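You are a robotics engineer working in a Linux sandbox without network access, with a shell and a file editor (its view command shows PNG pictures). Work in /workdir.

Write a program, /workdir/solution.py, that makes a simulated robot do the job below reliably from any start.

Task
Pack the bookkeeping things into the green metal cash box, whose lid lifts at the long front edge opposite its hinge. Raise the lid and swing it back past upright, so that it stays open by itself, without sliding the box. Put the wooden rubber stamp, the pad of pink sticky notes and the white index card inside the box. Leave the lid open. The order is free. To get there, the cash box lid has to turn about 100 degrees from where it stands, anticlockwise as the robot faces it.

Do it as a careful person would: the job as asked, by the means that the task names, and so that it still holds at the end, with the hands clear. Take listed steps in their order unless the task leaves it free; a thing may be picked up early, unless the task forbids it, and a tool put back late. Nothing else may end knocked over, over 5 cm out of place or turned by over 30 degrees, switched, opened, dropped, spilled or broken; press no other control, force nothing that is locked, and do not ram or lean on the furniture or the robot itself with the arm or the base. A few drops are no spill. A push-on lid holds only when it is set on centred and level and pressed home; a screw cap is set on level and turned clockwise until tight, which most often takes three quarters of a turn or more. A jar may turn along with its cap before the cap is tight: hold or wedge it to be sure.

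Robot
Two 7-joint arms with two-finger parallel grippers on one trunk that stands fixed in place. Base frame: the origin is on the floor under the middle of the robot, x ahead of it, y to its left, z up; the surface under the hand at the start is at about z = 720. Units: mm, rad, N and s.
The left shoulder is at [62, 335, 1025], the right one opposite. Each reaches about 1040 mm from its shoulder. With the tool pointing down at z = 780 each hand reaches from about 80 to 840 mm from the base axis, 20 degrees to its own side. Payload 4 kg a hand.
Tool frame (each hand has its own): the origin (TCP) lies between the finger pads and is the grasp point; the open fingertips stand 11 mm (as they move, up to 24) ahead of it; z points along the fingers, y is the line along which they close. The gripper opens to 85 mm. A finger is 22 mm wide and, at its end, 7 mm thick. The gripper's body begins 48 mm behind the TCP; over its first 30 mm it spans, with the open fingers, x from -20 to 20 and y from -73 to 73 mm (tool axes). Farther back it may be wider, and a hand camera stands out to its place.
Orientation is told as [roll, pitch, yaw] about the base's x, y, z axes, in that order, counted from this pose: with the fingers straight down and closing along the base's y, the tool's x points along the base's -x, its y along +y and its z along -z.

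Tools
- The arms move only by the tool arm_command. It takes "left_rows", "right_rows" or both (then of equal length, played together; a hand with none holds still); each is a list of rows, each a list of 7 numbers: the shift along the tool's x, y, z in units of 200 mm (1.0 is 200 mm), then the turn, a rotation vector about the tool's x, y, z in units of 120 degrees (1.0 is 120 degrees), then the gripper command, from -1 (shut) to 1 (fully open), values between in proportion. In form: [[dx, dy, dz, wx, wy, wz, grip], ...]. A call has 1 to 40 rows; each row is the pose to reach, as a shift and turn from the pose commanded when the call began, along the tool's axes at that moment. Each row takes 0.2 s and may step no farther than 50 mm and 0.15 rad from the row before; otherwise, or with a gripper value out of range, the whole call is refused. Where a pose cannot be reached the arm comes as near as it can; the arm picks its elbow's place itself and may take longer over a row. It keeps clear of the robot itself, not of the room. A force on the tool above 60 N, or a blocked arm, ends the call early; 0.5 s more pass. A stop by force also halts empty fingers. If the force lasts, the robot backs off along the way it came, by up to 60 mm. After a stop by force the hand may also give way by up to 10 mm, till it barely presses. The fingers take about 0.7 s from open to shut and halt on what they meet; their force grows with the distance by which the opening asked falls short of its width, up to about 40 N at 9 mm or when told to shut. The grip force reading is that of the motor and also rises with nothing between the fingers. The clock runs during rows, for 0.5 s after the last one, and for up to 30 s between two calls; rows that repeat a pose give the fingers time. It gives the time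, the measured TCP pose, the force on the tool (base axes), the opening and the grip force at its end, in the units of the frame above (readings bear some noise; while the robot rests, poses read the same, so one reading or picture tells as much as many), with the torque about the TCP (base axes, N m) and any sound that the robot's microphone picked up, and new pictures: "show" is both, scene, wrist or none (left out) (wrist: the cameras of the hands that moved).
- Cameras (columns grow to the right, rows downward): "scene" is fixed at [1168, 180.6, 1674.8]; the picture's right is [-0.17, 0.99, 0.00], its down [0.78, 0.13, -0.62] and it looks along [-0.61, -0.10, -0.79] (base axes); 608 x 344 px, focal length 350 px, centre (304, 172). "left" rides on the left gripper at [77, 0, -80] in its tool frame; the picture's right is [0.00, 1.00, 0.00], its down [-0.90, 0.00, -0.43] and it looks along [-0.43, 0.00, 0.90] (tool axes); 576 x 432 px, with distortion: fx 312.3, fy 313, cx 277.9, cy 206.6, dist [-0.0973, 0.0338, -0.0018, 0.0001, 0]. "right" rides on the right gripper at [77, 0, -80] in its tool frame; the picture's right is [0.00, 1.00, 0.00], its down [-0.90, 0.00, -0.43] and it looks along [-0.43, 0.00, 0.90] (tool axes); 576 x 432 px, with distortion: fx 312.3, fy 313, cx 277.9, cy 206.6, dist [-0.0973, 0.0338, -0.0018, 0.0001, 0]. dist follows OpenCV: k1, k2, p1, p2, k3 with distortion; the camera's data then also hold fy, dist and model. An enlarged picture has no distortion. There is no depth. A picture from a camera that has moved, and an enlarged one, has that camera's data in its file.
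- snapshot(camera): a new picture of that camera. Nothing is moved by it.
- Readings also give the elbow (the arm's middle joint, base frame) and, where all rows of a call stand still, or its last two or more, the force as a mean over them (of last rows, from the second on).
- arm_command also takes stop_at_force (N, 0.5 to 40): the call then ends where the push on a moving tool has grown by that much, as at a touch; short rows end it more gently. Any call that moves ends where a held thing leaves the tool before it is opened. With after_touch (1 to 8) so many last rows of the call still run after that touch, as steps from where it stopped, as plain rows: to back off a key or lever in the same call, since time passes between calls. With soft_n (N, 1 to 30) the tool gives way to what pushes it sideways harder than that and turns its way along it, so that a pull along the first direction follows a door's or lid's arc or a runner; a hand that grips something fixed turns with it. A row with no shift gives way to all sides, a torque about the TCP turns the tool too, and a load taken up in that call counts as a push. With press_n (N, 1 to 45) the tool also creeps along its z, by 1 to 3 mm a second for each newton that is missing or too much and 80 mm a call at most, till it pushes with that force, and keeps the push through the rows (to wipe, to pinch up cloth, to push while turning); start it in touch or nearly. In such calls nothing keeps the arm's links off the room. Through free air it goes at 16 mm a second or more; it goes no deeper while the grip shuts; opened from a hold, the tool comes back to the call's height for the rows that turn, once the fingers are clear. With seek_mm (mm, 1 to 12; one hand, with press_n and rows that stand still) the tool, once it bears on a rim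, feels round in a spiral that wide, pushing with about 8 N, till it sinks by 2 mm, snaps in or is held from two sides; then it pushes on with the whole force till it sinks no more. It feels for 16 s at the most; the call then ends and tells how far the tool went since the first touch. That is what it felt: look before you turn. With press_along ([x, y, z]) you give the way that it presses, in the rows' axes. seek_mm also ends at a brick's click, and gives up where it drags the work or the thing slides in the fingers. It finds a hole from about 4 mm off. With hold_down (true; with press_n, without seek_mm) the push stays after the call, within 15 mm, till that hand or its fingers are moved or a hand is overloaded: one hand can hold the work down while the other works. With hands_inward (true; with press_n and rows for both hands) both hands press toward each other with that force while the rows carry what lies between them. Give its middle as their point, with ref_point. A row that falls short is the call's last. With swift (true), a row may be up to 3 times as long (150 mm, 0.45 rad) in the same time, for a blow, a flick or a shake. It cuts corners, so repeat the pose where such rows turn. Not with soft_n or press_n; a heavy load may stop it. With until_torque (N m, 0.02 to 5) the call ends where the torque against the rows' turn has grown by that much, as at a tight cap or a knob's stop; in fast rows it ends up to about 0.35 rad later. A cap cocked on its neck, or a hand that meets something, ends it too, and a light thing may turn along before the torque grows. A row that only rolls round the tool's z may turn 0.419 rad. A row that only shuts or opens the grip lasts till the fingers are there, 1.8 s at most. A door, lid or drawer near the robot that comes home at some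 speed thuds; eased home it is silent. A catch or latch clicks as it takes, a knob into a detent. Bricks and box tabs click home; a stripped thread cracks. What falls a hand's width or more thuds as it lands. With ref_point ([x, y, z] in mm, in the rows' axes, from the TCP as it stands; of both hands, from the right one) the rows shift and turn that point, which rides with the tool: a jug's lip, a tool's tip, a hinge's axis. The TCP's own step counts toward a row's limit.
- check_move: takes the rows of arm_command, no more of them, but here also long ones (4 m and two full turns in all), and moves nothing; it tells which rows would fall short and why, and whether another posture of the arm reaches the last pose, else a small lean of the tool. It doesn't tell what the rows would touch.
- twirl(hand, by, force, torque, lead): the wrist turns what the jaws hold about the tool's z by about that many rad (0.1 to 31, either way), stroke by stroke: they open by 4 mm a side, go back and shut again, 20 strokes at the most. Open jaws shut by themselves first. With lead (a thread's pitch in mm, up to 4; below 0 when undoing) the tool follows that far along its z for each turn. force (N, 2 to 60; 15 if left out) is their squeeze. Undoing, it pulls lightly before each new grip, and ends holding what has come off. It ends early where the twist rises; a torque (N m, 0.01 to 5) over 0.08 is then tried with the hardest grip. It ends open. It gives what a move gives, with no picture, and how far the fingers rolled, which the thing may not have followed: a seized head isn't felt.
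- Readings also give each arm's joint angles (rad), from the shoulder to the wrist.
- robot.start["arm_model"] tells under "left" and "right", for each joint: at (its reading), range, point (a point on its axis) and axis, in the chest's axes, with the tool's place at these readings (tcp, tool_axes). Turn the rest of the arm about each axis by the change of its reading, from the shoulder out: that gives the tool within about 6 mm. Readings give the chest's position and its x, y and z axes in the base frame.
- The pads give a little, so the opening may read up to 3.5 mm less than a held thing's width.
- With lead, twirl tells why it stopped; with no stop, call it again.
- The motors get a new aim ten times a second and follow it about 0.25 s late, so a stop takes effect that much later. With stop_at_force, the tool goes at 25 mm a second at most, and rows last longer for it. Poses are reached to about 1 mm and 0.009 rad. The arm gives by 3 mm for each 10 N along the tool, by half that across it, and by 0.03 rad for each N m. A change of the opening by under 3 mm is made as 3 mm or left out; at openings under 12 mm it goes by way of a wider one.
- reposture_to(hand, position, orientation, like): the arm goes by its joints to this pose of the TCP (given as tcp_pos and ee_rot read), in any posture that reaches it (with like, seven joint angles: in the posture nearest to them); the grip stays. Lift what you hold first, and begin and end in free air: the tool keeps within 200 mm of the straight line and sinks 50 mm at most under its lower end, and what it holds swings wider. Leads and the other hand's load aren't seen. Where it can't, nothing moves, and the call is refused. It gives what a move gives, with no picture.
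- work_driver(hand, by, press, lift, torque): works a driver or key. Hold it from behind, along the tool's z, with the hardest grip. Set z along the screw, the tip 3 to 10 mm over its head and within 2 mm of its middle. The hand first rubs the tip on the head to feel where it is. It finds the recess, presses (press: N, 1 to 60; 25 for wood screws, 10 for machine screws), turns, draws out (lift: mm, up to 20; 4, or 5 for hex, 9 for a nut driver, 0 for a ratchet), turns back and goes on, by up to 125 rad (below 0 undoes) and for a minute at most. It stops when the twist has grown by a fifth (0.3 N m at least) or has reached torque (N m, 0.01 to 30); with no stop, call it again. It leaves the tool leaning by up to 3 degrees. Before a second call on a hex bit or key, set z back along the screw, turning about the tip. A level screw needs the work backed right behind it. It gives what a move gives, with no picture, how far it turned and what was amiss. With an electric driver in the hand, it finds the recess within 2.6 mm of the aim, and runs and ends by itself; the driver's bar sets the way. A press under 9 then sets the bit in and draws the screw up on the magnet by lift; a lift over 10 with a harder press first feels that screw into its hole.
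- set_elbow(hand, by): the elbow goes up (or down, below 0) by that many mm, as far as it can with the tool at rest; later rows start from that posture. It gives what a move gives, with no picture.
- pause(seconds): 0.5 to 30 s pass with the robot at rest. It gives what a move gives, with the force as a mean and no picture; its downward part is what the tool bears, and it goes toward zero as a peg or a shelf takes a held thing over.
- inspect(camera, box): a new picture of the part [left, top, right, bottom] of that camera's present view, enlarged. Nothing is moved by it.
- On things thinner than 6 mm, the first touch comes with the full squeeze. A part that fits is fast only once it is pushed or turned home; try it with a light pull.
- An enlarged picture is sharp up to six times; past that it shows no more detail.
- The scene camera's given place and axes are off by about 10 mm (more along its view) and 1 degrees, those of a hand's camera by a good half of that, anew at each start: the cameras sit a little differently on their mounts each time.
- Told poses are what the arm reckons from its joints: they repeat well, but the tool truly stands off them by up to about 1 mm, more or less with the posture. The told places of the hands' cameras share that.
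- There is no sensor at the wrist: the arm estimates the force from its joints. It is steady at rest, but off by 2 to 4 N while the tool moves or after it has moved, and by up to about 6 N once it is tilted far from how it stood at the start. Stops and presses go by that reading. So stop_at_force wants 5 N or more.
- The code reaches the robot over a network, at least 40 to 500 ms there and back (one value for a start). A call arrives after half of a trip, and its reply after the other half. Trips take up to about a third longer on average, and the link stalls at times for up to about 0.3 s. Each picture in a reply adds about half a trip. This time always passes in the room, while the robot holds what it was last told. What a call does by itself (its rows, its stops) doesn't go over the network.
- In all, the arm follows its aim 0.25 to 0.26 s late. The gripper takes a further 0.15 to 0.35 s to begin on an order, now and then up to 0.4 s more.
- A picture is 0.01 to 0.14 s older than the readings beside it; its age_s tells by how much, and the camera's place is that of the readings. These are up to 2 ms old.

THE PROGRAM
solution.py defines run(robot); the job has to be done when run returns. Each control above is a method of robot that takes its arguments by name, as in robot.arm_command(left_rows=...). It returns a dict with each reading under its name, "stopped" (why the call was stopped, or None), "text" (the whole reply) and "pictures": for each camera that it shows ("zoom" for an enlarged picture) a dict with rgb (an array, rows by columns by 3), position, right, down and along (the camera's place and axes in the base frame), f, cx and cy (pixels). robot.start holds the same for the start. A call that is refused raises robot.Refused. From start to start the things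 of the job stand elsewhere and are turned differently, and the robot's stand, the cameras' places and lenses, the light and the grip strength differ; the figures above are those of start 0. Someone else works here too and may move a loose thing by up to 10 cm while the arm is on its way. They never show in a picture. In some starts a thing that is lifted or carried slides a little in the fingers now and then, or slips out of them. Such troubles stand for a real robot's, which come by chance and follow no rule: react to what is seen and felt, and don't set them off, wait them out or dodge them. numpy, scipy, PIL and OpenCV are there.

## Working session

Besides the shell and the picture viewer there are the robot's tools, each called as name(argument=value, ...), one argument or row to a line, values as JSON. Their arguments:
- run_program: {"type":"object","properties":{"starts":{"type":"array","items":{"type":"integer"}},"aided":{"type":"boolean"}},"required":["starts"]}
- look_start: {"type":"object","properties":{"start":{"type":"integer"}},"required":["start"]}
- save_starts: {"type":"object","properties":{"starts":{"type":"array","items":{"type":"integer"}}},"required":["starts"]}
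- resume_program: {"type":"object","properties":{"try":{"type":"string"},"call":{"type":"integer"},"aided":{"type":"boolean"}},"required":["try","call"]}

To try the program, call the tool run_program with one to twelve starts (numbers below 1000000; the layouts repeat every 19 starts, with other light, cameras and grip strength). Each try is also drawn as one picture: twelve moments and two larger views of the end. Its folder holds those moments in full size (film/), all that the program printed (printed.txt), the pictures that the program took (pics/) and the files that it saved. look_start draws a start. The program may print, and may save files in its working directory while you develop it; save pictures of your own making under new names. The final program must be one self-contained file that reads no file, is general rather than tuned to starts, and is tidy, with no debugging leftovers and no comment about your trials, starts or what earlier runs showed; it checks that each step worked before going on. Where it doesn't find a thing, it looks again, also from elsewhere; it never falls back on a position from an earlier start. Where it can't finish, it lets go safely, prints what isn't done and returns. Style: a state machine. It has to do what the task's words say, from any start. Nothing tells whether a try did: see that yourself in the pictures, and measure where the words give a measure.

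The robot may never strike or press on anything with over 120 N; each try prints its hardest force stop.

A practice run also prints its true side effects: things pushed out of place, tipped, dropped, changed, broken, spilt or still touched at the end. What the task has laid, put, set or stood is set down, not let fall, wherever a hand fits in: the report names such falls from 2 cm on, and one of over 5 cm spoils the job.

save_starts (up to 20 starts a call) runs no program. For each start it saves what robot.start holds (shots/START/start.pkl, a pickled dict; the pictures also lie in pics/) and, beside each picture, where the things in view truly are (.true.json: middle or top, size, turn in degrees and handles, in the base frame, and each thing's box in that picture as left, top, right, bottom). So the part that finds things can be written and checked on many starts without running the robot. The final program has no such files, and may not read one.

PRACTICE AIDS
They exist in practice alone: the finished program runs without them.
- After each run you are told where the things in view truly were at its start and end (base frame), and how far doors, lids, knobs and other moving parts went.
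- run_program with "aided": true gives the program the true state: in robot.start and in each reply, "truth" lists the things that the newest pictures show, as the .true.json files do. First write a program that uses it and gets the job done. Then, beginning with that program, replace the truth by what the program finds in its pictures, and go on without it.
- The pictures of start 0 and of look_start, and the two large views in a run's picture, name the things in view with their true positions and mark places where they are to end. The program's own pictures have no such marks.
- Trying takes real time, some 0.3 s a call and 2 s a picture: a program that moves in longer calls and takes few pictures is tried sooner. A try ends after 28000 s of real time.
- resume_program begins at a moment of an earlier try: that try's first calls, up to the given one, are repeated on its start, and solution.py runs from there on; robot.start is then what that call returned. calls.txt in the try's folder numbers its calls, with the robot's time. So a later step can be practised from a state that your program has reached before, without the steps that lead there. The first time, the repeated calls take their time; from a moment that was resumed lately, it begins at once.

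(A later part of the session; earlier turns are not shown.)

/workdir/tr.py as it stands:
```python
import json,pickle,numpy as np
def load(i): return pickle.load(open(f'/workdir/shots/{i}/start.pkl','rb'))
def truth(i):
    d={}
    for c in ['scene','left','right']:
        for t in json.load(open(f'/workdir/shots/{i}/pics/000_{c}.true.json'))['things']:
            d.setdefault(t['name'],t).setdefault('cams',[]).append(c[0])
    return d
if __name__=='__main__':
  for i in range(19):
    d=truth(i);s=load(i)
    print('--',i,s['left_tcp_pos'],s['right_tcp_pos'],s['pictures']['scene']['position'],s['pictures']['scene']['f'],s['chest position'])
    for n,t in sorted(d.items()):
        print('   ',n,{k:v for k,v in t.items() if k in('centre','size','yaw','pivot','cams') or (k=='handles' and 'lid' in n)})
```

```bash
cd /workdir; cat > lib.py <<'E'
import numpy as np, cv2, pickle
from scipy.spatial.transform import Rotation as Rot
R0=np.diag([-1.,1.,-1.])
UP=np.array([0,0,1.])
def unit(v):
    v=np.asarray(v,float); return v/np.linalg.norm(v)
def frame(z,x):
    z=unit(z); x=np.asarray(x,float); x=unit(x-z*(x@z)); return np.column_stack([x,np.cross(z,x),z])
def rot(axis,a): return Rot.from_rotvec(unit(axis)*a).as_matrix()
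def rpy(R): return Rot.from_matrix(R@R0.T).as_euler('xyz')
class Bot:
    def __init__(s,robot):
        s.r=robot; s.last=robot.start; s.grip={h:min(1,robot.start[h+'_opening']/42.5-1) for h in('left','right')}; s.n=0
    def pose(s,h):
        return np.array(s.last[h+'_tcp_pos'],float), Rot.from_euler('xyz',s.last[h+'_ee_rot']).as_matrix()@R0
    def path(s,h,pts,step=45,turn=0.14):
        p,R=s.pose(h); out=[]
        for q,Q in pts:
            q=p if q is None else np.asarray(q,float); Q=R if Q is None else Q
            w=Rot.from_matrix(R.T@Q).as_rotvec()
            n=max(1,int(np.ceil(max(np.linalg.norm(q-p)/step,np.linalg.norm(w)/turn))))
            for k in range(1,n+1): out.append((p+(q-p)*k/n,R@Rot.from_rotvec(w*k/n).as_matrix()))
            p,R=q,Q
        return out
    def rows(s,h,poses):
        p,R=s.pose(h)
        return [[*map(float,R.T@(q-p)/200),*map(float,Rot.from_matrix(R.T@Q).as_rotvec()/np.radians(120)),float(s.grip[h])] for q,Q in poses]
    def move(s,h,pts,step=45,turn=0.14,mm=None,**kw):
        if mm is not None: s.grip[h]=float(np.clip(mm/42.5-1,-1,1))
        poses=s.path(h,pts,step,turn)
        while poses:
            part,poses=poses[:40],poses[40:]
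            s.last=s.r.arm_command(**{h+'_rows':s.rows(h,part)},**kw)
            if s.last['stopped']: break
        s.say(h); return s.last
    def say(s,h):
        l=s.last
        print(h,'t',l['time'],'p',l[h+'_tcp_pos'],'rot',l[h+'_ee_rot'],'F',l[h+'_contact_force'],'op',l[h+'_opening'],'gf',l[h+'_grasp_force'],'q',l[h+'_joint angles'],'stop',l['stopped'], '|', [x for x in l['text'].split('\n') if not x.startswith(('left_','right_','time','chest'))])
    def snap(s,c,name=None,box=None):
        r=s.r.snapshot(camera=c) if box is None else s.r.inspect(camera=c,box=box)
        p=r['pictures'][c if box is None else 'zoom']
        if name:
            pickle.dump((p,r.get('truth')),open(name+'.pkl','wb')); cv2.imwrite(name+'.png',p['rgb'][...,::-1])
        return p
def truth(r): return {t['name']:t for t in r['truth']}
E
cat > e1.py <<'E'
def run(robot):
    b=Bot(robot); print(type(robot.start['truth']), robot.start['truth'])
    c=np.array([520,-187,720.]); u=unit([1,1,0]); v=unit([1,-1,0])
    f=c-u*84+UP*56
    a=np.radians(45)
    R=frame(u*np.sin(a)-UP*np.cos(a),-u)
    b.move('right',[(f-u*50+UP*200,R)])
    b.snap('right','a1')
    b.move('right',[(f-u*50+UP*70,R)])
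    b.snap('right','a2')
    b.snap('scene','s2')
    b.snap('right','a3',[180,100,380,250])
    a=np.radians(35)
    R=frame(-v*np.sin(a)-UP*np.cos(a),v)
    b.move('right',[(f-u*50+UP*200,None),(f+v*170+UP*200,R),(f+v*170+UP*60,R)])
    b.snap('right','a4')
    b.snap('right','a5',[180,100,380,250])
E
cat lib.py e1.py > solution.py
```

```text
(no output)
```

run_program(
  starts=[0],
  aided=true,
)

```text
start 0: the program ran to its end; ended at 11 s after 9 calls; force stops 0; side effects: none; picture: runs/002_start0/film.png
truly, at the start (base frame, mm): cash box lid middle [518.0, -189.0, 796.0], turned to -0.0 degrees (shut 0.0, open 105.0); rubber stamp middle [726.0, 149.0, 759.0], turned -41.0 degrees; sticky notes middle [483.0, 151.0, 725.0], turned -131.0 degrees; index card middle [846.0, 315.0, 721.0], turned 91.0 degrees; cash box middle [520.0, -187.0, 746.0], turned -45.0 degrees
truly, at the end (base frame, mm): cash box lid middle [518.0, -189.0, 796.0], turned to -0.0 degrees (shut 0.0, open 105.0); rubber stamp middle [726.0, 149.0, 759.0], turned -41.0 degrees; sticky notes middle [483.0, 151.0, 725.0], turned -131.0 degrees; index card middle [846.0, 315.0, 721.0], turned 91.0 degrees; cash box middle [520.0, -187.0, 746.0], turned -45.0 degrees
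truly, parts that move: cash box lid turns from 0 (shut) to 105 (open) degrees: -0 at the start, -0 to -0 on the way, -0 at the end
<class 'list'> [{'name': 'cash box lid', 'centre': [518.0, -189.0, 796.0], 'handles': [[458.0, -249.0, 780.0]], 'moves': 'turns', 'axis': [-0.71, 0.71, 0.0], 'pivot': [581.0, -127.0, 774.0], 'now': -0.0, 'shut_open': [0.0, 105.0]}, {'name': 'rubber stamp', 'centre': [726.0, 149.0, 759.0], 'size': [62.0, 32.0, 78.0], 'yaw': -41.0, 'tilt': 0, 'foot_top_z': [720.0, 798.0], 'handles': [[726.0, 149.0, 781.0]]}, {'name': 'sticky notes', 'centre': [483.0, 151.0, 725.0], 'size': [76.0, 76.0, 10.0], 'yaw': -131.0, 'tilt': 0, 'foot_top_z': [720.0, 730.0]}, {'name': 'index card', 'centre': [846.0, 315.0, 721.0], 'size': [127.0, 76.0, 2.0], 'yaw': 91.0, 'tilt': 0, 'foot_top_z': [720.0, 722.0]}, {'name': 'cash box', 'centre': [520.0, -187.0, 746.0], 'size': [250.0, 168.0, 53.0], 'yaw': -45.0, 'tilt': 0, 'foot_top_z': [720.0, 773.0]}]
right t 2.2 p [425.0, -281.3, 976.0] rot [-0.005, -0.789, 0.796] F [-0.6, 0.7, -1.2] op 85.3 gf 0.0 q [-1.438, 1.068, -1.901, 2.354, 1.19, 0.66, 2.869] stop None | ["right joints allow a turn about the tool's z of: [6.283, -0.349]"]
right t 3.9 p [425.0, -281.7, 845.1] rot [0.007, -0.789, 0.775] F [-0.9, -0.2, -1.1] op 85.3 gf 0.1 q [-1.292, 1.351, -1.515, 2.519, 1.972, 0.679, 2.433] stop None | ["right joints allow a turn about the tool's z of: [5.585, -1.745]"]
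right t 10.3 p [580.3, -366.9, 836.4] rot [0.009, -0.615, 2.351] F [-0.7, -1.9, 2.0] op 85.3 gf 0.1 q [-0.271, 1.117, -0.073, 0.85, 2.897, -1.707, 2.609] stop None | ["right joints allow a turn about the tool's z of: [5.934, -0.524]"]
```

```bash
cd /workdir; ls -R runs | head -60; cat runs/002_start0/calls.txt; cat > m.py <<'E'
import sys,cv2,numpy as np
out=sys.argv[1]; cols=int(sys.argv[2]); ims=[cv2.imread(f) for f in sys.argv[3:]]
H=max(i.shape[0] for i in ims);W=max(i.shape[1] for i in ims)
o=[]
for f,i in zip(sys.argv[3:],ims):
    z=np.zeros((H,W,3),np.uint8); z[:i.shape[0],:i.shape[1]]=i; cv2.putText(z,'/'.join(f.split('/')[-3:])[-45:],(3,14),0,0.45,(0,255,255),1); o.append(z)
while len(o)%cols:o.append(np.zeros_like(o[0]))
m=np.vstack([np.hstack(o[j:j+cols]) for j in range(0,len(o),cols)])
s=min(1,1900/m.shape[1]); 
if s<1: m=cv2.resize(m,None,fx=s,fy=s,interpolation=cv2.INTER_AREA)
cv2.imwrite('view/'+out+'.png',m)
E
python3 m.py a 3 runs/002_start0/pics/*.png
```

```text
runs:
002_start0

runs/002_start0:
a1.pkl
a1.png
a2.pkl
a2.png
a3.pkl
a3.png
a4.pkl
a4.png
a5.pkl
a5.png
calls.txt
film
film.png
pics
printed.txt
s2.pkl
s2.png
solution.py

runs/002_start0/film:
00_0s.png
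01_0s.png
02_4s.png
03_4s.png
04_4s.png
05_4s.png
06_10s.png
07_10s.png
08_10s.png
09_10s.png
10_11s.png
11_11s.png

runs/002_start0/pics:
000_left.json
000_left.png
000_right.json
000_right.png
000_scene.json
000_scene.png
002_right.json
002_right.png
004_right.json
004_right.png
005_scene.json
005_scene.png
006_zoom.json
006_zoom.png
009_right.json
009_right.png
010_zoom.json
010_zoom.png
1 2.2 s arm_command
2 2.3 s snapshot
3 3.9 s arm_command
4 4.0 s snapshot
5 4.2 s snapshot
6 4.4 s inspect
7 10.3 s arm_command
8 10.4 s snapshot
9 10.6 s inspect
```

View /workdir/view/a.png

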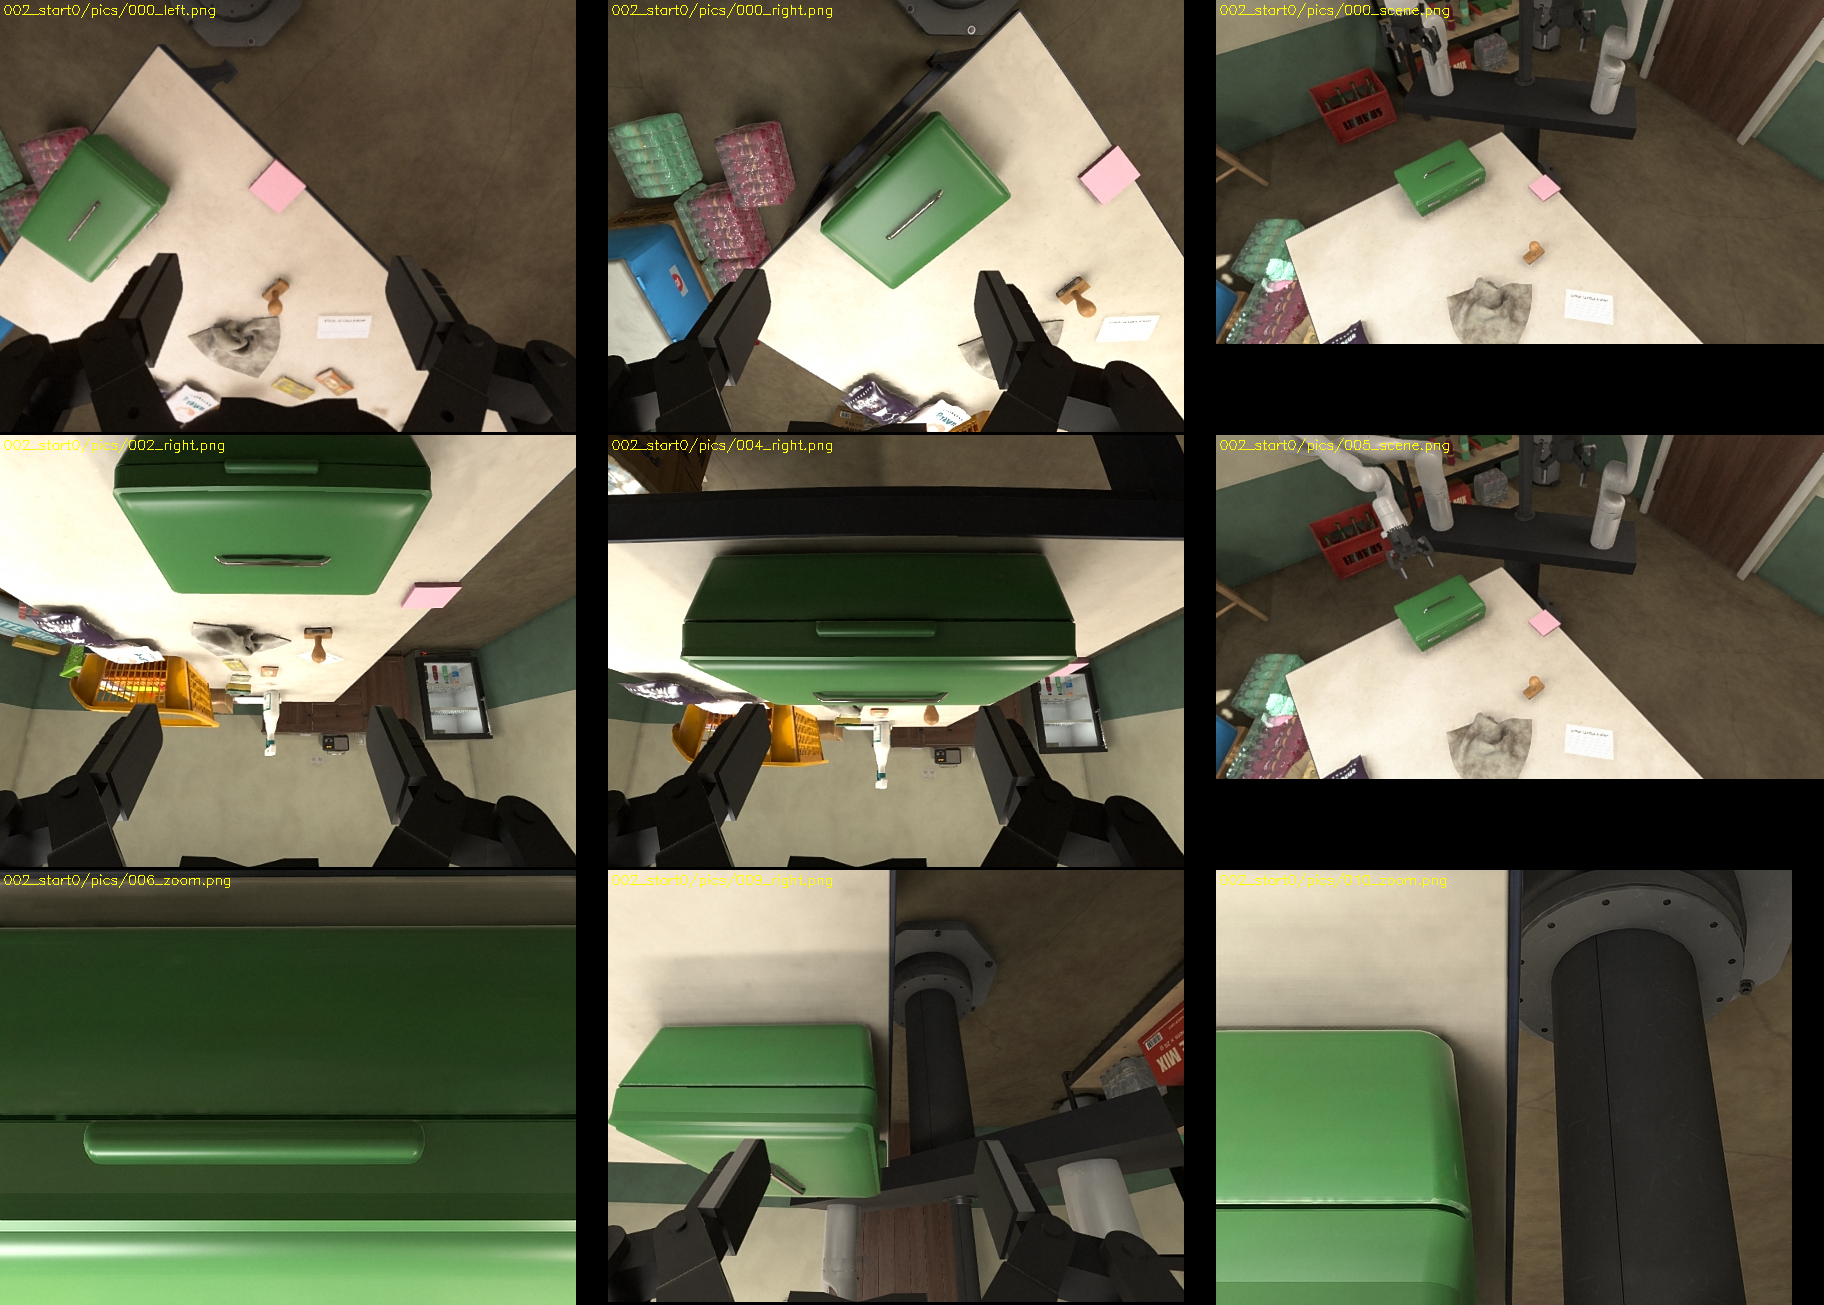

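```bash
cd /workdir; cat > cam.py <<'E'
import numpy as np, cv2
class Cam:
    def __init__(s,p):
        s.rgb=p['rgb']; s.o=np.array(p['position'],float)
        s.R=np.array([p['right'],p['down'],p['along']],float)
        s.K=np.array([[p['f'],0,p['cx']],[0,p.get('fy',p['f']),p['cy']],[0,0,1.]])
        s.d=np.array(p.get('dist',np.zeros(5)),float)
    def px(s,P):
        c=(np.reshape(P,(-1,3))-s.o)@s.R.T
        return cv2.projectPoints(c,np.zeros(3),np.zeros(3),s.K,s.d)[0][:,0]
    def ray(s,uv):
        n=cv2.undistortPoints(np.reshape(np.array(uv,float),(-1,1,2)),s.K,s.d)[:,0]
        return np.c_[n,np.ones(len(n))]@s.R
    def plane(s,uv,p0,n=(0,0,1)):
        if np.isscalar(p0): p0=(0,0,p0)
        r=s.ray(uv); t=((np.array(p0)-s.o)@np.array(n))/(r@np.array(n)); return s.o+r*t[:,None]
E
python3 - <<'E'
import pickle,numpy as np
from cam import *
np.set_printoptions(precision=1,suppress=True)
L=lambda n:Cam(pickle.load(open(f'runs/002_start0/{n}.pkl','rb'))[0])
c=np.array([520,-187,720.]); u=np.array([1,1,0])/2**.5; v=np.array([1,-1,0])/2**.5
B=np.array([u,v,[0,0,1]])
a1,a2,a3,a4,a5=[L('a%d'%i) for i in range(1,6)]
print(a3.rgb.shape,a3.K)
def tri(*obs):
    A=np.zeros((3,3));b=np.zeros(3)
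    for cm,uv in obs:
        r=cm.ray(uv)[0]; r/=np.linalg.norm(r); M=np.eye(3)-np.outer(r,r);A+=M;b+=M@cm.o
    return B@(np.linalg.solve(A,b)-c)
print('front plane',(a3.plane([(90,251),(420,251),(250,293),(250,247),(250,57),(250,325),(250,350)],c-84*u,u)-c)@B.T)
print('tab end',tri((a2,(208,196)),(a4,(279,268))),tri((a2,(208,196)),(a1,(226,33))),tri((a2,(327,197)),(a1,(318,34))))
print('side',(a4.plane([(10,216),(268,222),(55,157),(255,155),(275,222),(5,235),(0,250)],c+125*v,v)-c)@B.T)
print('table edge',(a4.plane([(281,10),(281,150)],720)-c)@B.T,(a2.plane([(20,107),(560,103)],720)-c)@B.T)
print('top corners',tri((a1,(175,157)),(a2,(168,270))),tri((a1,(215,123)),(a2,(205,262))))
s=Cam(pickle.load(open('shots/0/start.pkl','rb'))['pictures']['left'])
print(s.plane([(161,45),(390,265)],720))
s=Cam(pickle.load(open('shots/0/start.pkl','rb'))['pictures']['right'])
print(s.plane([(412,11),(575,240),(165,255)],720))
import cv2
for n,cm,box in (('z1',a4,(230,190,310,330)),('z2',a2,(190,170,350,280))):
    cv2.imwrite(f'view/{n}.png',cv2.resize(np.clip(cm.rgb[box[1]:box[3],box[0]:box[2],::-1]*1.8,0,255).astype(np.uint8),None,fx=5,fy=5,interpolation=cv2.INTER_CUBIC))
E
python3 m.py a 2 view/z1.png view/z2.png
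```

```text
(435, 576, 3) [[882.3   0.  281.7]
 [  0.  882.3 308.5]
 [  0.    0.    1. ]]
front plane [[-84.   38.4  57.9]
 [-84.  -27.2  58.4]
 [-84.    6.5  67. ]
 [-84.    6.6  57.3]
 [-84.    7.   12.6]
 [-84.    6.5  73.6]
 [-84.    6.4  78.7]]
tab end [-84.9  40.2  61.2] [-74.5  40.6  60. ] [-74.3 -28.9  60.9]
side [[ 72.9 125.   55.5]
 [-79.8 125.   60.1]
 [ 60.1 125.   12.1]
 [-71.3 125.   13.3]
 [-83.6 125.   60.1]
 [ 70.8 125.   67.8]
 [ 69.8 125.   76.9]]
table edge [[-87.2 207.2   0. ]
 [-87.9 113.5   0. ]] [[ -85.1  170.4    0. ]
 [ -85.1 -185.8    0. ]]
top corners [ 78.9 118.9  81.9] [ 4.8 59.9 85.6]
[[240.2 -26.4 720. ]
 [655.  391.4 720. ]]
[[ 255.2  -48.4  720. ]
 [ 623.4  342.   720. ]
 [ 649.4 -444.4  720. ]]
```

View /workdir/view/a.png

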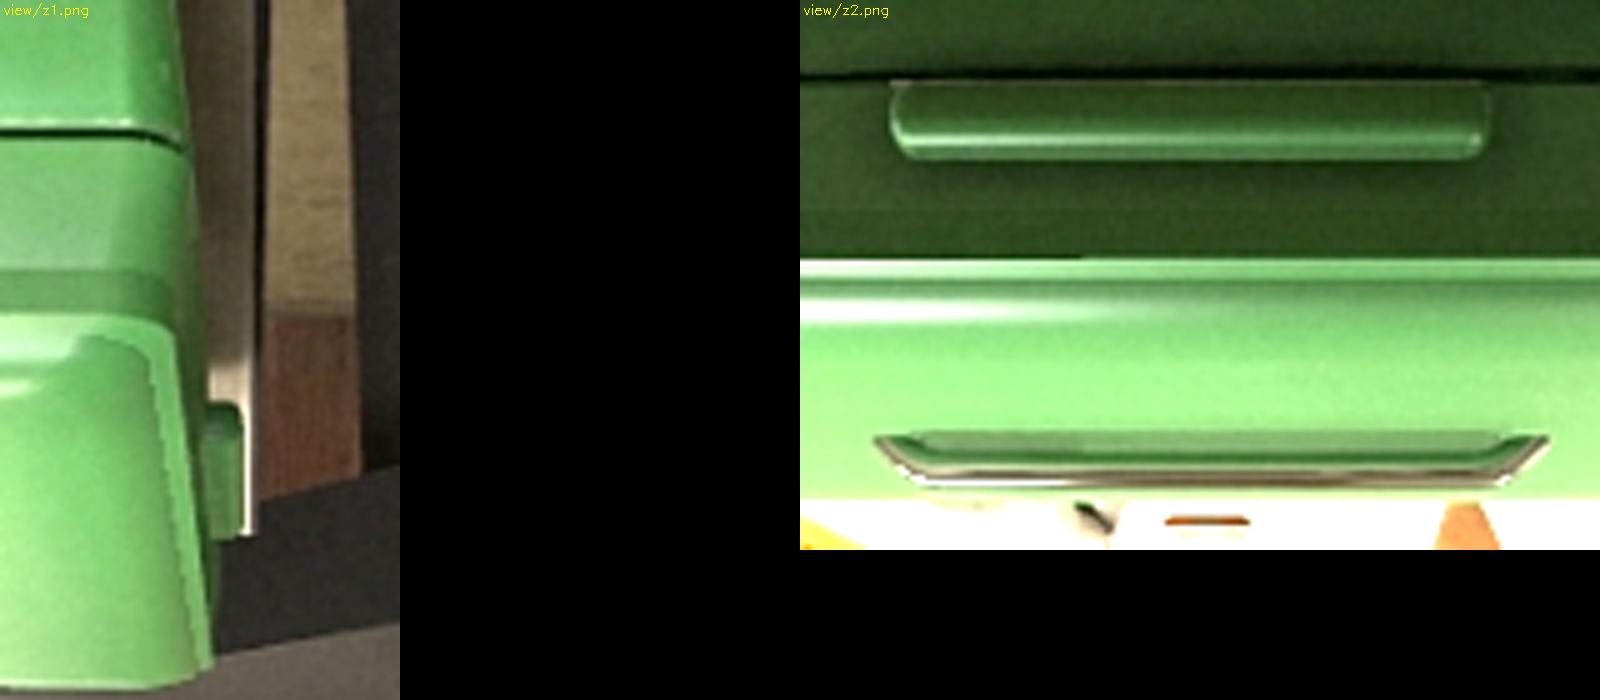

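View /workdir/runs/002_start0/film.png

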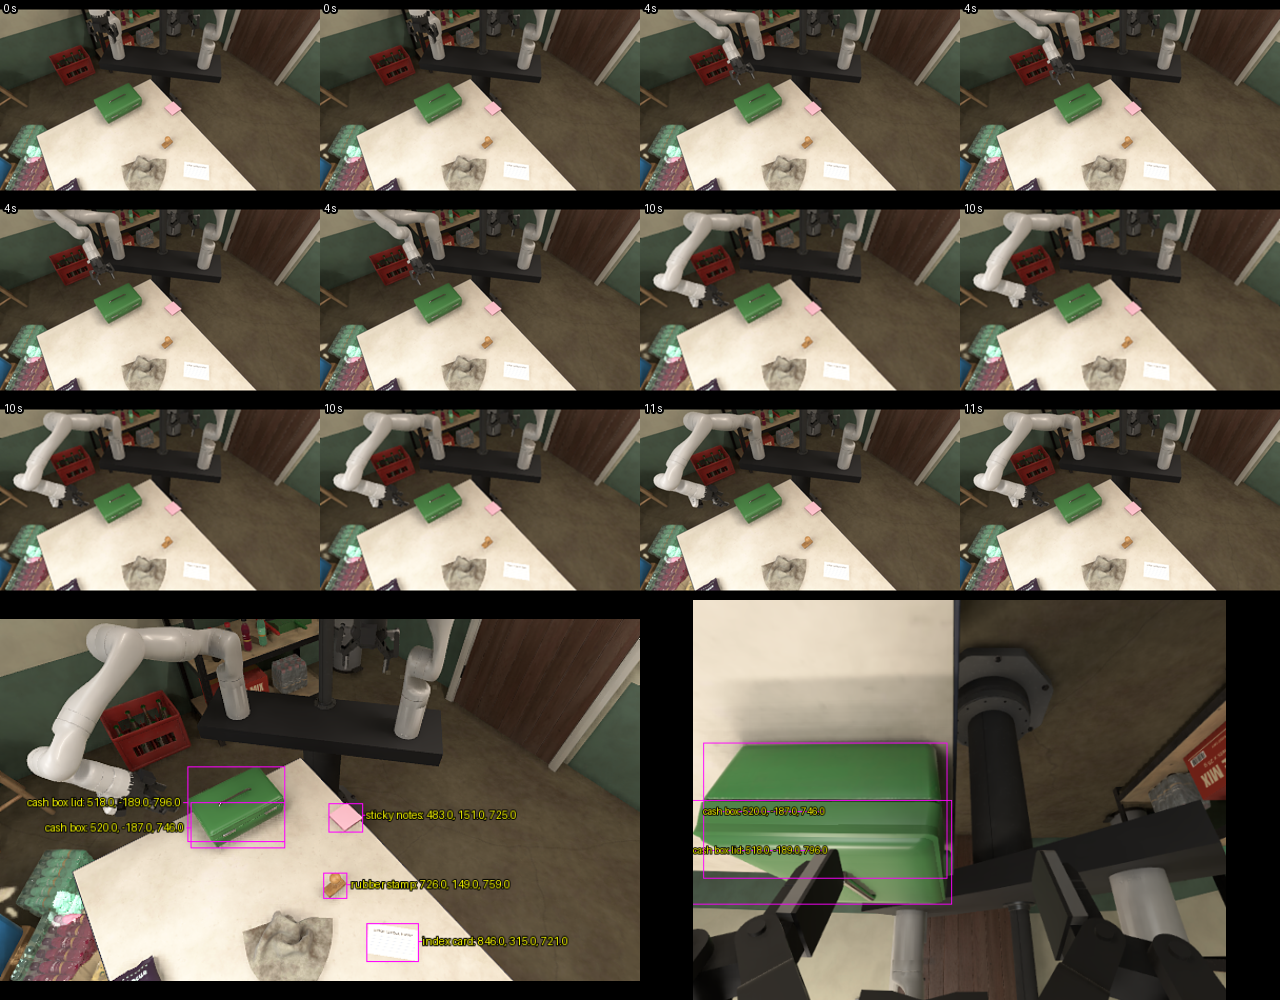

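```bash
cd /workdir; python3 - <<'E'
from tr import *
import cv2
from lib import *
np.set_printoptions(precision=2,suppress=True)
for i in range(19):
    s=load(i)
    for h in ('left','right'):
        p=s['pictures'][h]; R=Rot.from_euler('xyz',s[h+'_ee_rot']).as_matrix()@R0
        print(i,h,p['rgb'].shape,p['f'],p.get('fy'),p['cx'],p['cy'],p.get('dist'),R.T@(p['position']-s[h+'_tcp_pos']),R.T@p['along'],s[h+'_ee_rot'],s[h+'_opening']) if h=='left' or i<3 else 0
ims=[cv2.resize(load(i)['pictures']['left']['rgb'],(384,288),interpolation=cv2.INTER_AREA) for i in range(19)]+[np.zeros((288,384,3),np.uint8)]
for i,im in enumerate(ims): cv2.putText(im,str(i),(5,25),0,0.9,(255,255,0),2)
cv2.imwrite('view/a.png',np.vstack([np.hstack(ims[j:j+5]) for j in range(0,20,5)])[...,::-1])
E
```

```text
0 left (432, 576, 3) 312.3 313.0 277.9 206.6 [-0.1   0.03 -0.    0.    0.  ] [ 76.6   0.4 -79.7] [-0.43 -0.    0.9 ] [0.0, 0.0, 0.0] 85.3
0 right (432, 576, 3) 312.3 313.0 277.9 206.6 [-0.1   0.03 -0.    0.    0.  ] [ 76.6   -0.65 -79.6 ] [-0.43 -0.    0.9 ] [0.0, 0.0, -0.002] 85.3
1 left (432, 576, 3) 312.3 313.0 277.9 206.6 [-0.1   0.03 -0.    0.    0.  ] [ 76.94   0.2  -79.75] [-0.43  0.    0.9 ] [0.0, -0.002, 0.0] 85.2
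1 right (432, 576, 3) 312.3 313.0 277.9 206.6 [-0.1   0.03 -0.    0.    0.  ] [ 76.2   0.1 -79.4] [-0.43 -0.    0.9 ] [0.0, 0.0, 0.0] 85.2
2 left (432, 576, 3) 312.3 313.0 277.9 206.6 [-0.1   0.03 -0.    0.    0.  ] [ 76.66  -0.45 -79.75] [-0.43 -0.    0.9 ] [0.0, 0.002, -0.002] 85.1
2 right (432, 576, 3) 312.3 313.0 277.9 206.6 [-0.1   0.03 -0.    0.    0.  ] [ 77.34   0.14 -79.75] [-0.43 -0.    0.9 ] [0.0, -0.002, -0.002] 85.1
3 left (432, 576, 3) 312.3 313.0 277.9 206.6 [-0.1   0.03 -0.    0.    0.  ] [ 76.72  -0.31 -79.58] [-0.43  0.    0.9 ] [-0.002, -0.001, -0.002] 85.3
4 left (432, 576, 3) 312.3 313.0 277.9 206.6 [-0.1   0.03 -0.    0.    0.  ] [ 76.6   0.4 -79.8] [-0.43  0.    0.9 ] [0.0, 0.0, 0.0] 85.1
5 left (432, 576, 3) 312.3 313.0 277.9 206.6 [-0.1   0.03 -0.    0.    0.  ] [ 77.    0.7 -79.6] [-0.43 -0.    0.9 ] [0.0, 0.0, 0.0] 85.3
6 left (432, 576, 3) 312.3 313.0 277.9 206.6 [-0.1   0.03 -0.    0.    0.  ] [ 77.     0.36 -79.6 ] [-0.43  0.    0.9 ] [0.002, 0.0, 0.0] 85.3
7 left (432, 576, 3) 312.3 313.0 277.9 206.6 [-0.1   0.03 -0.    0.    0.  ] [ 77.    -0.35 -79.5 ] [-0.43  0.    0.9 ] [0.0, 0.0, -0.002] 85.1
8 left (432, 576, 3) 312.3 313.0 277.9 206.6 [-0.1   0.03 -0.    0.    0.  ] [ 76.44  -0.23 -79.65] [-0.43  0.    0.9 ] [0.0, -0.002, -0.003] 85.0
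9 left (432, 576, 3) 312.3 313.0 277.9 206.6 [-0.1   0.03 -0.    0.    0.  ] [ 76.8   0.3 -79.6] [-0.43 -0.    0.9 ] [0.0, 0.0, 0.0] 85.1
10 left (432, 576, 3) 312.3 313.0 277.9 206.6 [-0.1   0.03 -0.    0.    0.  ] [ 77.4   -0.08 -79.7 ] [-0.43  0.    0.9 ] [-0.001, 0.0, 0.0] 85.0
11 left (432, 576, 3) 312.3 313.0 277.9 206.6 [-0.1   0.03 -0.    0.    0.  ] [ 76.92  -0.06 -79.48] [-0.43 -0.    0.9 ] [-0.002, -0.001, 0.0] 85.3
12 left (432, 576, 3) 312.3 313.0 277.9 206.6 [-0.1   0.03 -0.    0.    0.  ] [ 76.2   0.  -79.5] [-0.43 -0.    0.9 ] [0.0, 0.0, 0.0] 85.0
13 left (432, 576, 3) 312.3 313.0 277.9 206.6 [-0.1   0.03 -0.    0.    0.  ] [ 76.5  -0.2 -79.6] [-0.43 -0.    0.9 ] [0.0, 0.0, 0.0] 85.2
14 left (432, 576, 3) 312.3 313.0 277.9 206.6 [-0.1   0.03 -0.    0.    0.  ] [ 77.46   0.   -79.65] [-0.43  0.    0.9 ] [0.0, 0.002, 0.0] 85.2
15 left (432, 576, 3) 312.3 313.0 277.9 206.6 [-0.1   0.03 -0.    0.    0.  ] [ 76.24   0.15 -79.45] [-0.43  0.    0.9 ] [0.0, -0.002, -0.002] 85.1
16 left (432, 576, 3) 312.3 313.0 277.9 206.6 [-0.1   0.03 -0.    0.    0.  ] [ 77.     0.45 -79.7 ] [-0.43 -0.    0.9 ] [0.0, 0.0, -0.002] 85.3
17 left (432, 576, 3) 312.3 313.0 277.9 206.6 [-0.1   0.03 -0.    0.    0.  ] [ 76.5   -0.38 -79.6 ] [-0.43  0.    0.9 ] [0.0, 0.0, -0.005] 85.1
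18 left (432, 576, 3) 312.3 313.0 277.9 206.6 [-0.1   0.03 -0.    0.    0.  ] [ 76.7  -0.3 -79.4] [-0.43  0.    0.9 ] [0.0, 0.0, 0.0] 85.2
```

View /workdir/view/a.png

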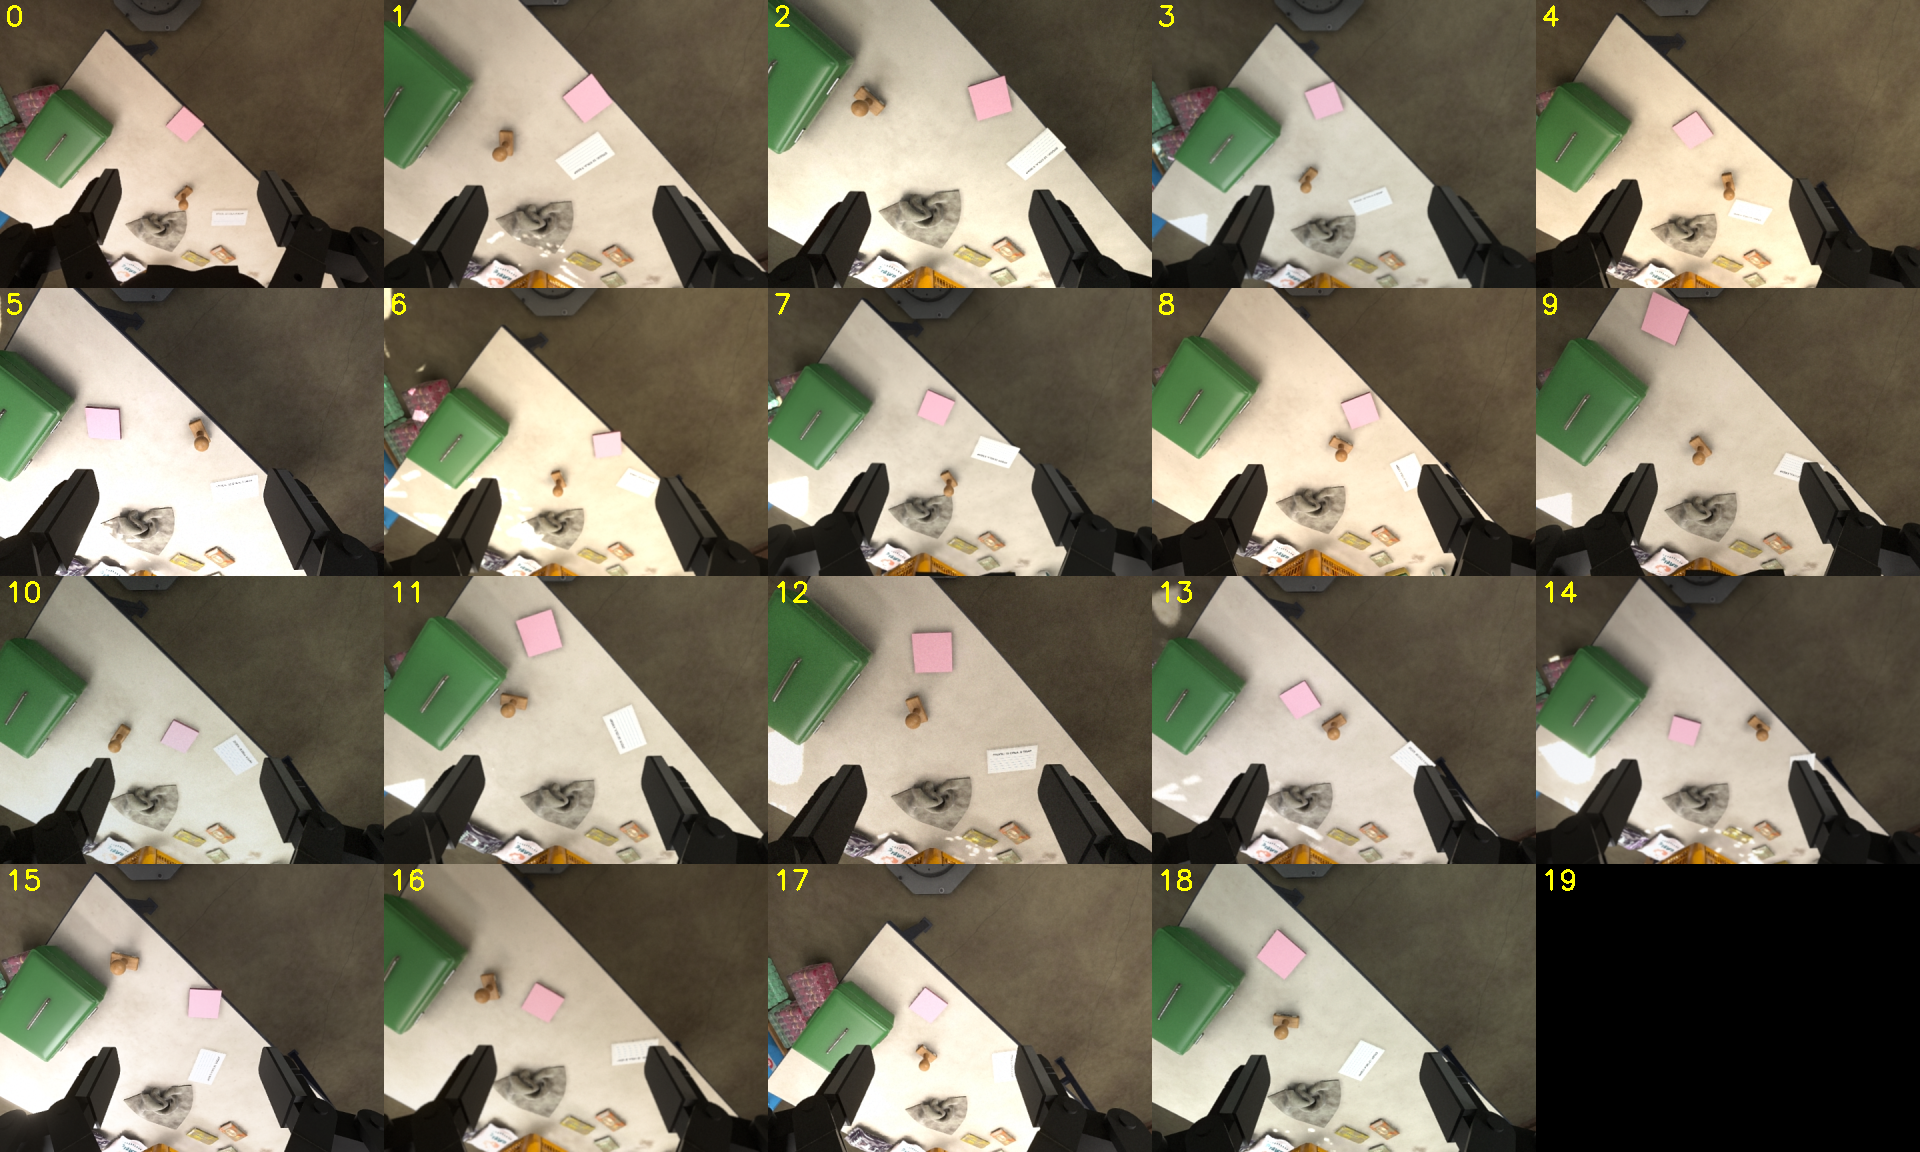

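```bash
cd /workdir; cat > kin.py <<'E'
import numpy as np
from scipy.spatial.transform import Rotation as Rot
from scipy.optimize import least_squares
class Kin:
    def __init__(s,start,h):
        m=start['arm_model'][h]; s.c=np.array(start['chest position'])
        s.at=np.array(m['at']); s.lo,s.hi=np.array(m['range']).T; s.pt=np.array(m['point'])+s.c; s.ax=np.array(m['axis']); s.ax/=np.linalg.norm(s.ax,axis=1)[:,None]
        s.tcp=np.array(m['tcp'])+s.c; s.R=np.array(m['tool_axes']).T
    def fk(s,q):
        R=np.eye(3);t=np.zeros(3);pts=[];axs=[]
        Ms=Rot.from_rotvec(s.ax*(q-s.at)[:,None]).as_matrix()
        for i in range(7):
            pts.append(R@s.pt[i]+t); axs.append(R@s.ax[i])
            t=t+R@(s.pt[i]-Ms[i]@s.pt[i]); R=R@Ms[i]
        return R@s.tcp+t,R@s.R,np.array(pts),np.array(axs)
    def ik(s,p,R,q0,iters=60):
        q=np.array(q0,float)
        for _ in range(iters):
            a,A,pts,axs=s.fk(q)
            e=np.r_[(p-a)/300,Rot.from_matrix(R@A.T).as_rotvec()]
            if np.linalg.norm(e)<1e-4: break
            J=np.vstack([np.cross(axs,a-pts).T/300,axs.T])
            free=np.ones(7,bool)
            for _ in range(3):
                Jf=J*free
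                d=Jf.T@np.linalg.solve(Jf@Jf.T+1e-3*np.eye(6),e)
                d*=min(1,0.3/max(1e-9,np.abs(d).max()))
                bad=(q+d<s.lo)|(q+d>s.hi)
                if not (bad&free).any(): break
                free&=~bad
            q=np.clip(q+d,s.lo,s.hi)
        return q,np.linalg.norm(e[:3])*300,np.linalg.norm(e[3:])
E
python3 - <<'E'
from kin import *
from tr import *
from lib import *
np.set_printoptions(precision=2,suppress=True,linewidth=200)
s=load(0);k=Kin(s,'right')
print(k.fk(np.array([-1.292, 1.351, -1.515, 2.519, 1.972, 0.679, 2.433]))[:3])
print(k.fk(np.array([-0.271, 1.117, -0.073, 0.85, 2.897, -1.707, 2.609]))[:3])
u=unit([1,1,0]); v=unit([1,-1,0])
rng=np.random.default_rng(0)
for c in ([484,-223,720],[555,-152,720],[520,-258,720],[590,-188,720]):
  for phi in (0,15,30,45):
    ph=np.radians(phi); z=u*np.cos(ph)-UP*np.sin(ph); y=u*np.sin(ph)+UP*np.cos(ph)
    tip=np.array(c)-u*86+UP*48
    p=tip+y*42-z*11
    for sg in(1,-1):
      R=frame(z,v*sg); sols=[]
      for t in range(25):
        q,e,a=k.ik(p,R,rng.uniform(k.lo,k.hi))
        if e<0.5 and a<0.01:
            el=k.fk(q)[2][3]
            if el[2]>900: sols.append((np.min(np.minimum(q-k.lo,k.hi-q)),q,el))
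      sols.sort(key=lambda x:-x[0])
      print(c,phi,sg,len(sols),*(sols[0] if sols else ()))
E
```

```text
(array([ 424.48, -282.16,  844.81]), array([[-0.5 , -0.7 ,  0.5 ],
       [-0.49,  0.71,  0.5 ],
       [-0.71,  0.01, -0.71]]), array([[  60.  , -330.  ,  896.4 ],
       [  54.82, -331.47, 1024.8 ],
       [ 105.22, -530.62, 1070.66],
       [ 161.7 , -726.55, 1122.74],
       [ 233.28, -534.25, 1085.43],
       [ 269.49, -437.27, 1063.24],
       [ 353.28, -353.29,  944.99]]))
(array([ 580.42, -366.64,  836.3 ]), array([[ 0.58, -0.71, -0.41],
       [-0.58, -0.71,  0.4 ],
       [-0.58,  0.01, -0.82]]), array([[  60.  , -330.  ,  896.4 ],
       [  58.55, -335.18, 1024.8 ],
       [ 239.04, -391.93, 1117.02],
       [ 422.72, -436.35, 1209.64],
       [ 612.41, -470.58, 1130.02],
       [ 707.92, -491.26, 1089.29],
       [ 638.87, -423.91,  952.36]]))
[484, -223, 720] 0 1 6 0.23301000988204112 [-1.51  1.69 -0.56  2.3  -1.27  0.67  2.05] [  80.33 -747.92  980.14]
[484, -223, 720] 0 -1 3 0.19744385353934457 [ 2.43 -1.52 -2.83  2.31  1.72 -1.84  2.26] [ 389.38 -591.68 1044.59]
[484, -223, 720] 15 1 7 0.0807168898056303 [-1.67  1.82 -1.04  2.45  2.77  0.17 -2.21] [  12.72 -735.98  924.51]
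[484, -223, 720] 15 -1 14 0.07707700458404476 [-1.5   1.59 -0.8   2.45  1.12 -0.35  2.57] [  80.55 -750.28 1019.6 ]
[484, -223, 720] 30 1 0
[484, -223, 720] 30 -1 0
[484, -223, 720] 45 1 12 0.025269792190708795 [-1.2   1.6  -1.53  2.51  2.09  0.91 -2.25] [ 201.38 -726.44 1019.02]
[484, -223, 720] 45 -1 10 0.025092206493129154 [-1.2   1.53 -1.46  2.51  2.13  0.82  0.83] [ 201.85 -725.57 1048.81]
[555, -152, 720] 0 1 8 0.2570246663887765 [-1.26  1.84 -0.77  2.27 -1.78  0.6   2.46] [ 176.3  -720.15  918.3 ]
[555, -152, 720] 0 -1 5 0.2521640835554404 [-0.96  1.61 -0.47  2.28  1.39 -1.1   2.32] [ 295.71 -678.35 1012.36]
[555, -152, 720] 15 1 10 0.12771338731125503 [-1.15  1.66 -0.92  2.4   0.61 -0.58 -0.23] [ 224.83 -715.89  992.87]
[555, -152, 720] 15 -1 10 0.12228622463372574 [-0.93  1.43 -0.63  2.41  0.96 -0.88  2.45] [ 302.97 -667.43 1089.45]
[555, -152, 720] 30 1 9 0.10358751279156575 [-1.08  1.71 -1.34  2.43 -0.51 -0.74  0.6 ] [ 249.34 -702.08  971.26]
[555, -152, 720] 30 -1 14 0.1029486883087447 [-1.05  1.6  -1.24  2.43 -0.34 -0.67 -2.76] [ 261.41 -699.52 1019.1 ]
[555, -152, 720] 45 1 18 0.19318595651462145 [-0.89  1.62 -1.55  2.34 -0.98 -1.    0.75] [ 316.13 -663.78 1011.48]
[555, -152, 720] 45 -1 13 0.19490655333147666 [-0.88  1.7  -1.63  2.34  2.14  1.09  0.81] [ 316.33 -660.66  978.3 ]
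[520, -258, 720] 0 1 7 0.35780334590622553 [-1.46  1.61 -0.61  2.17  1.95 -0.74 -1.32] [ 100.46 -748.59 1010.24]
[520, -258, 720] 0 -1 8 0.36066596535079354 [-1.59  1.73 -0.76  2.17  2.14 -0.52  1.65] [  44.42 -745.89  962.5 ]
[520, -258, 720] 15 1 9 0.21433529112362182 [-1.39  1.42 -0.71  2.32 -1.6   0.51  2.01] [ 127.73 -739.76 1092.54]
[520, -258, 720] 15 -1 15 0.22157072228079633 [-1.61  1.72 -1.05  2.31  0.86 -0.01  2.75] [  33.1  -746.21  968.58]
[520, -258, 720] 30 1 12 0.1512624215786622 [-1.47  1.6  -1.26  2.38 -0.93 -0.36  1.12] [  94.02 -749.47 1018.97]
[520, -258, 720] 30 -1 14 0.15262978393098203 [-1.45  1.55 -1.21  2.38  2.32  0.31  1.  ] [ 100.2  -748.71 1039.23]
[520, -258, 720] 45 1 17 0.174028657053944 [-1.27  1.57 -1.51  2.36 -1.23 -0.79  1.14] [ 172.41 -735.59 1031.36]
[520, -258, 720] 45 -1 17 0.17530294947182767 [-1.25  1.33 -1.29  2.36  2.05  0.49  0.95] [ 180.67 -719.06 1130.75]
[590, -188, 720] 0 1 4 0.11307176725472123 [ 2.7  -1.41 -2.94  2.17  1.36 -1.87 -1.2 ] [ 443.12 -491.99 1090.66]
[590, -188, 720] 0 -1 5 0.14990390415410593 [ 2.3  -1.44  2.9   2.18  1.49 -1.35  2.06] [ 350.57 -629.89 1079.55]
[590, -188, 720] 15 1 12 0.2553145092319409 [-0.94  1.33 -0.59  2.28  1.15 -0.83 -0.99] [ 294.02 -663.56 1129.89]
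[590, -188, 720] 15 -1 12 0.26155537362641157 [-1.19  1.58 -0.94  2.27  0.85 -0.43  2.59] [ 210.93 -722.84 1026.81]
[590, -188, 720] 30 1 11 0.2413761717117877 [-1.13  1.57 -1.26  2.29  2.61  0.47 -2.55] [ 230.7  -714.69 1029.71]
[590, -188, 720] 30 -1 16 0.23956309484460325 [-1.12  1.53 -1.22  2.29 -0.41 -0.44 -2.69] [ 236.07 -711.47 1049.77]
[590, -188, 720] 45 1 13 0.31886284336628945 [-0.98  1.55 -1.5   2.21 -1.11 -0.82  0.94] [ 286.42 -684.61 1037.82]
[590, -188, 720] 45 -1 16 0.3202694266920063 [-0.96  1.37 -1.33  2.21  2.12  0.6   0.76] [ 288.83 -671.34 1115.81]
```

```bash
cd /workdir; cat >> lib.py <<'E'
def tip(w): return 11+np.sqrt(57**2-(w/2-5)**2)-np.sqrt(57**2-37.5**2)
def play(b,h,poses,**kw):
    "poses: (p,R,opening)"
    while poses:
        part,poses=poses[:40],poses[40:]
        rows=b.rows(h,[(p,R) for p,R,w in part])
        for r,(p,R,w) in zip(rows,part): r[6]=b.grip[h]=float(np.clip(w/42.5-1,-1,1))
        b.last=b.r.arm_command(**{h+'_rows':rows},**kw)
        if b.last['stopped']: break
    b.say(h)
def show(b,*names):
    T=truth(b.r.snapshot(camera='scene'))
    for n in names:
        t=T.get(n,{}); print('   T',n,{k:t[k] for k in('centre','yaw','tilt','now','foot_top_z','size') if k in t})
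    return T
def lid_pose(piv,u,th,r,h,alpha,w,lean):
    v=np.cross(u,UP)
    th,alpha,lean=np.radians([th,alpha,lean])
    er=-u*np.cos(th)+UP*np.sin(th); eh=u*np.sin(th)+UP*np.cos(th)
    ph=th+alpha
    z=u*np.cos(ph)-UP*np.sin(ph); y=u*np.sin(ph)+UP*np.cos(ph)
    z=z*np.cos(lean)-v*np.sin(lean)
    R=np.column_stack([np.cross(y,z),y,z])
    return piv+er*r+eh*h+y*w/2-z*tip(w),R,w
def lid_at(piv,u,th):
    f=lambda xs,ys:np.interp(th,xs,ys)
    return lid_pose(piv,u,th,f([8,30],[173.5,148]),f([0,30,60,100],[-1,-8,-3,0]),f([0,60,100],[15,0,-12]),f([25,55],[70,42]),f([50,100],[12,0]))
E
cat > e2.py <<'E'
def run(robot):
    b=Bot(robot); T=truth(robot.start); L=T['cash box lid']
    piv=np.array(L['pivot']); u=unit([1,1,0]); v=np.cross(u,UP)
    p,R,w=lid_pose(piv,u,0,200,-12,15,70,12)
    b.move('right',[(p+UP*150,R),(p,R)],mm=w)
    p,R,w=lid_pose(piv,u,0,173.5,-12,15,70,12)
    b.move('right',[(p,R)],step=8); b.snap('right'); show(b,'cash box','cash box lid')
    for a,z in((0,15),(15,45),(45,75),(75,99)):
        play(b,'right',[lid_at(piv,u,t) for t in np.arange(a,z+.1,3)]); b.snap('right'); show(b,'cash box','cash box lid')
    play(b,'right',[lid_pose(piv,u,99,148,0,-12,w,0) for w in np.linspace(42,80,10)]); b.snap('right'); show(b,'cash box','cash box lid')
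    p,R=b.pose('right')
    b.move('right',[(p-R[:,2]*70,R)]); show(b,'cash box','cash box lid')
    R=frame(-UP,[-1,0.3,0])
    b.move('right',[(piv-u*120+UP*330,R)],mm=85); b.snap('right'); b.snap('left')
E
cat lib.py e2.py > solution.py
```

```text
(no output)
```

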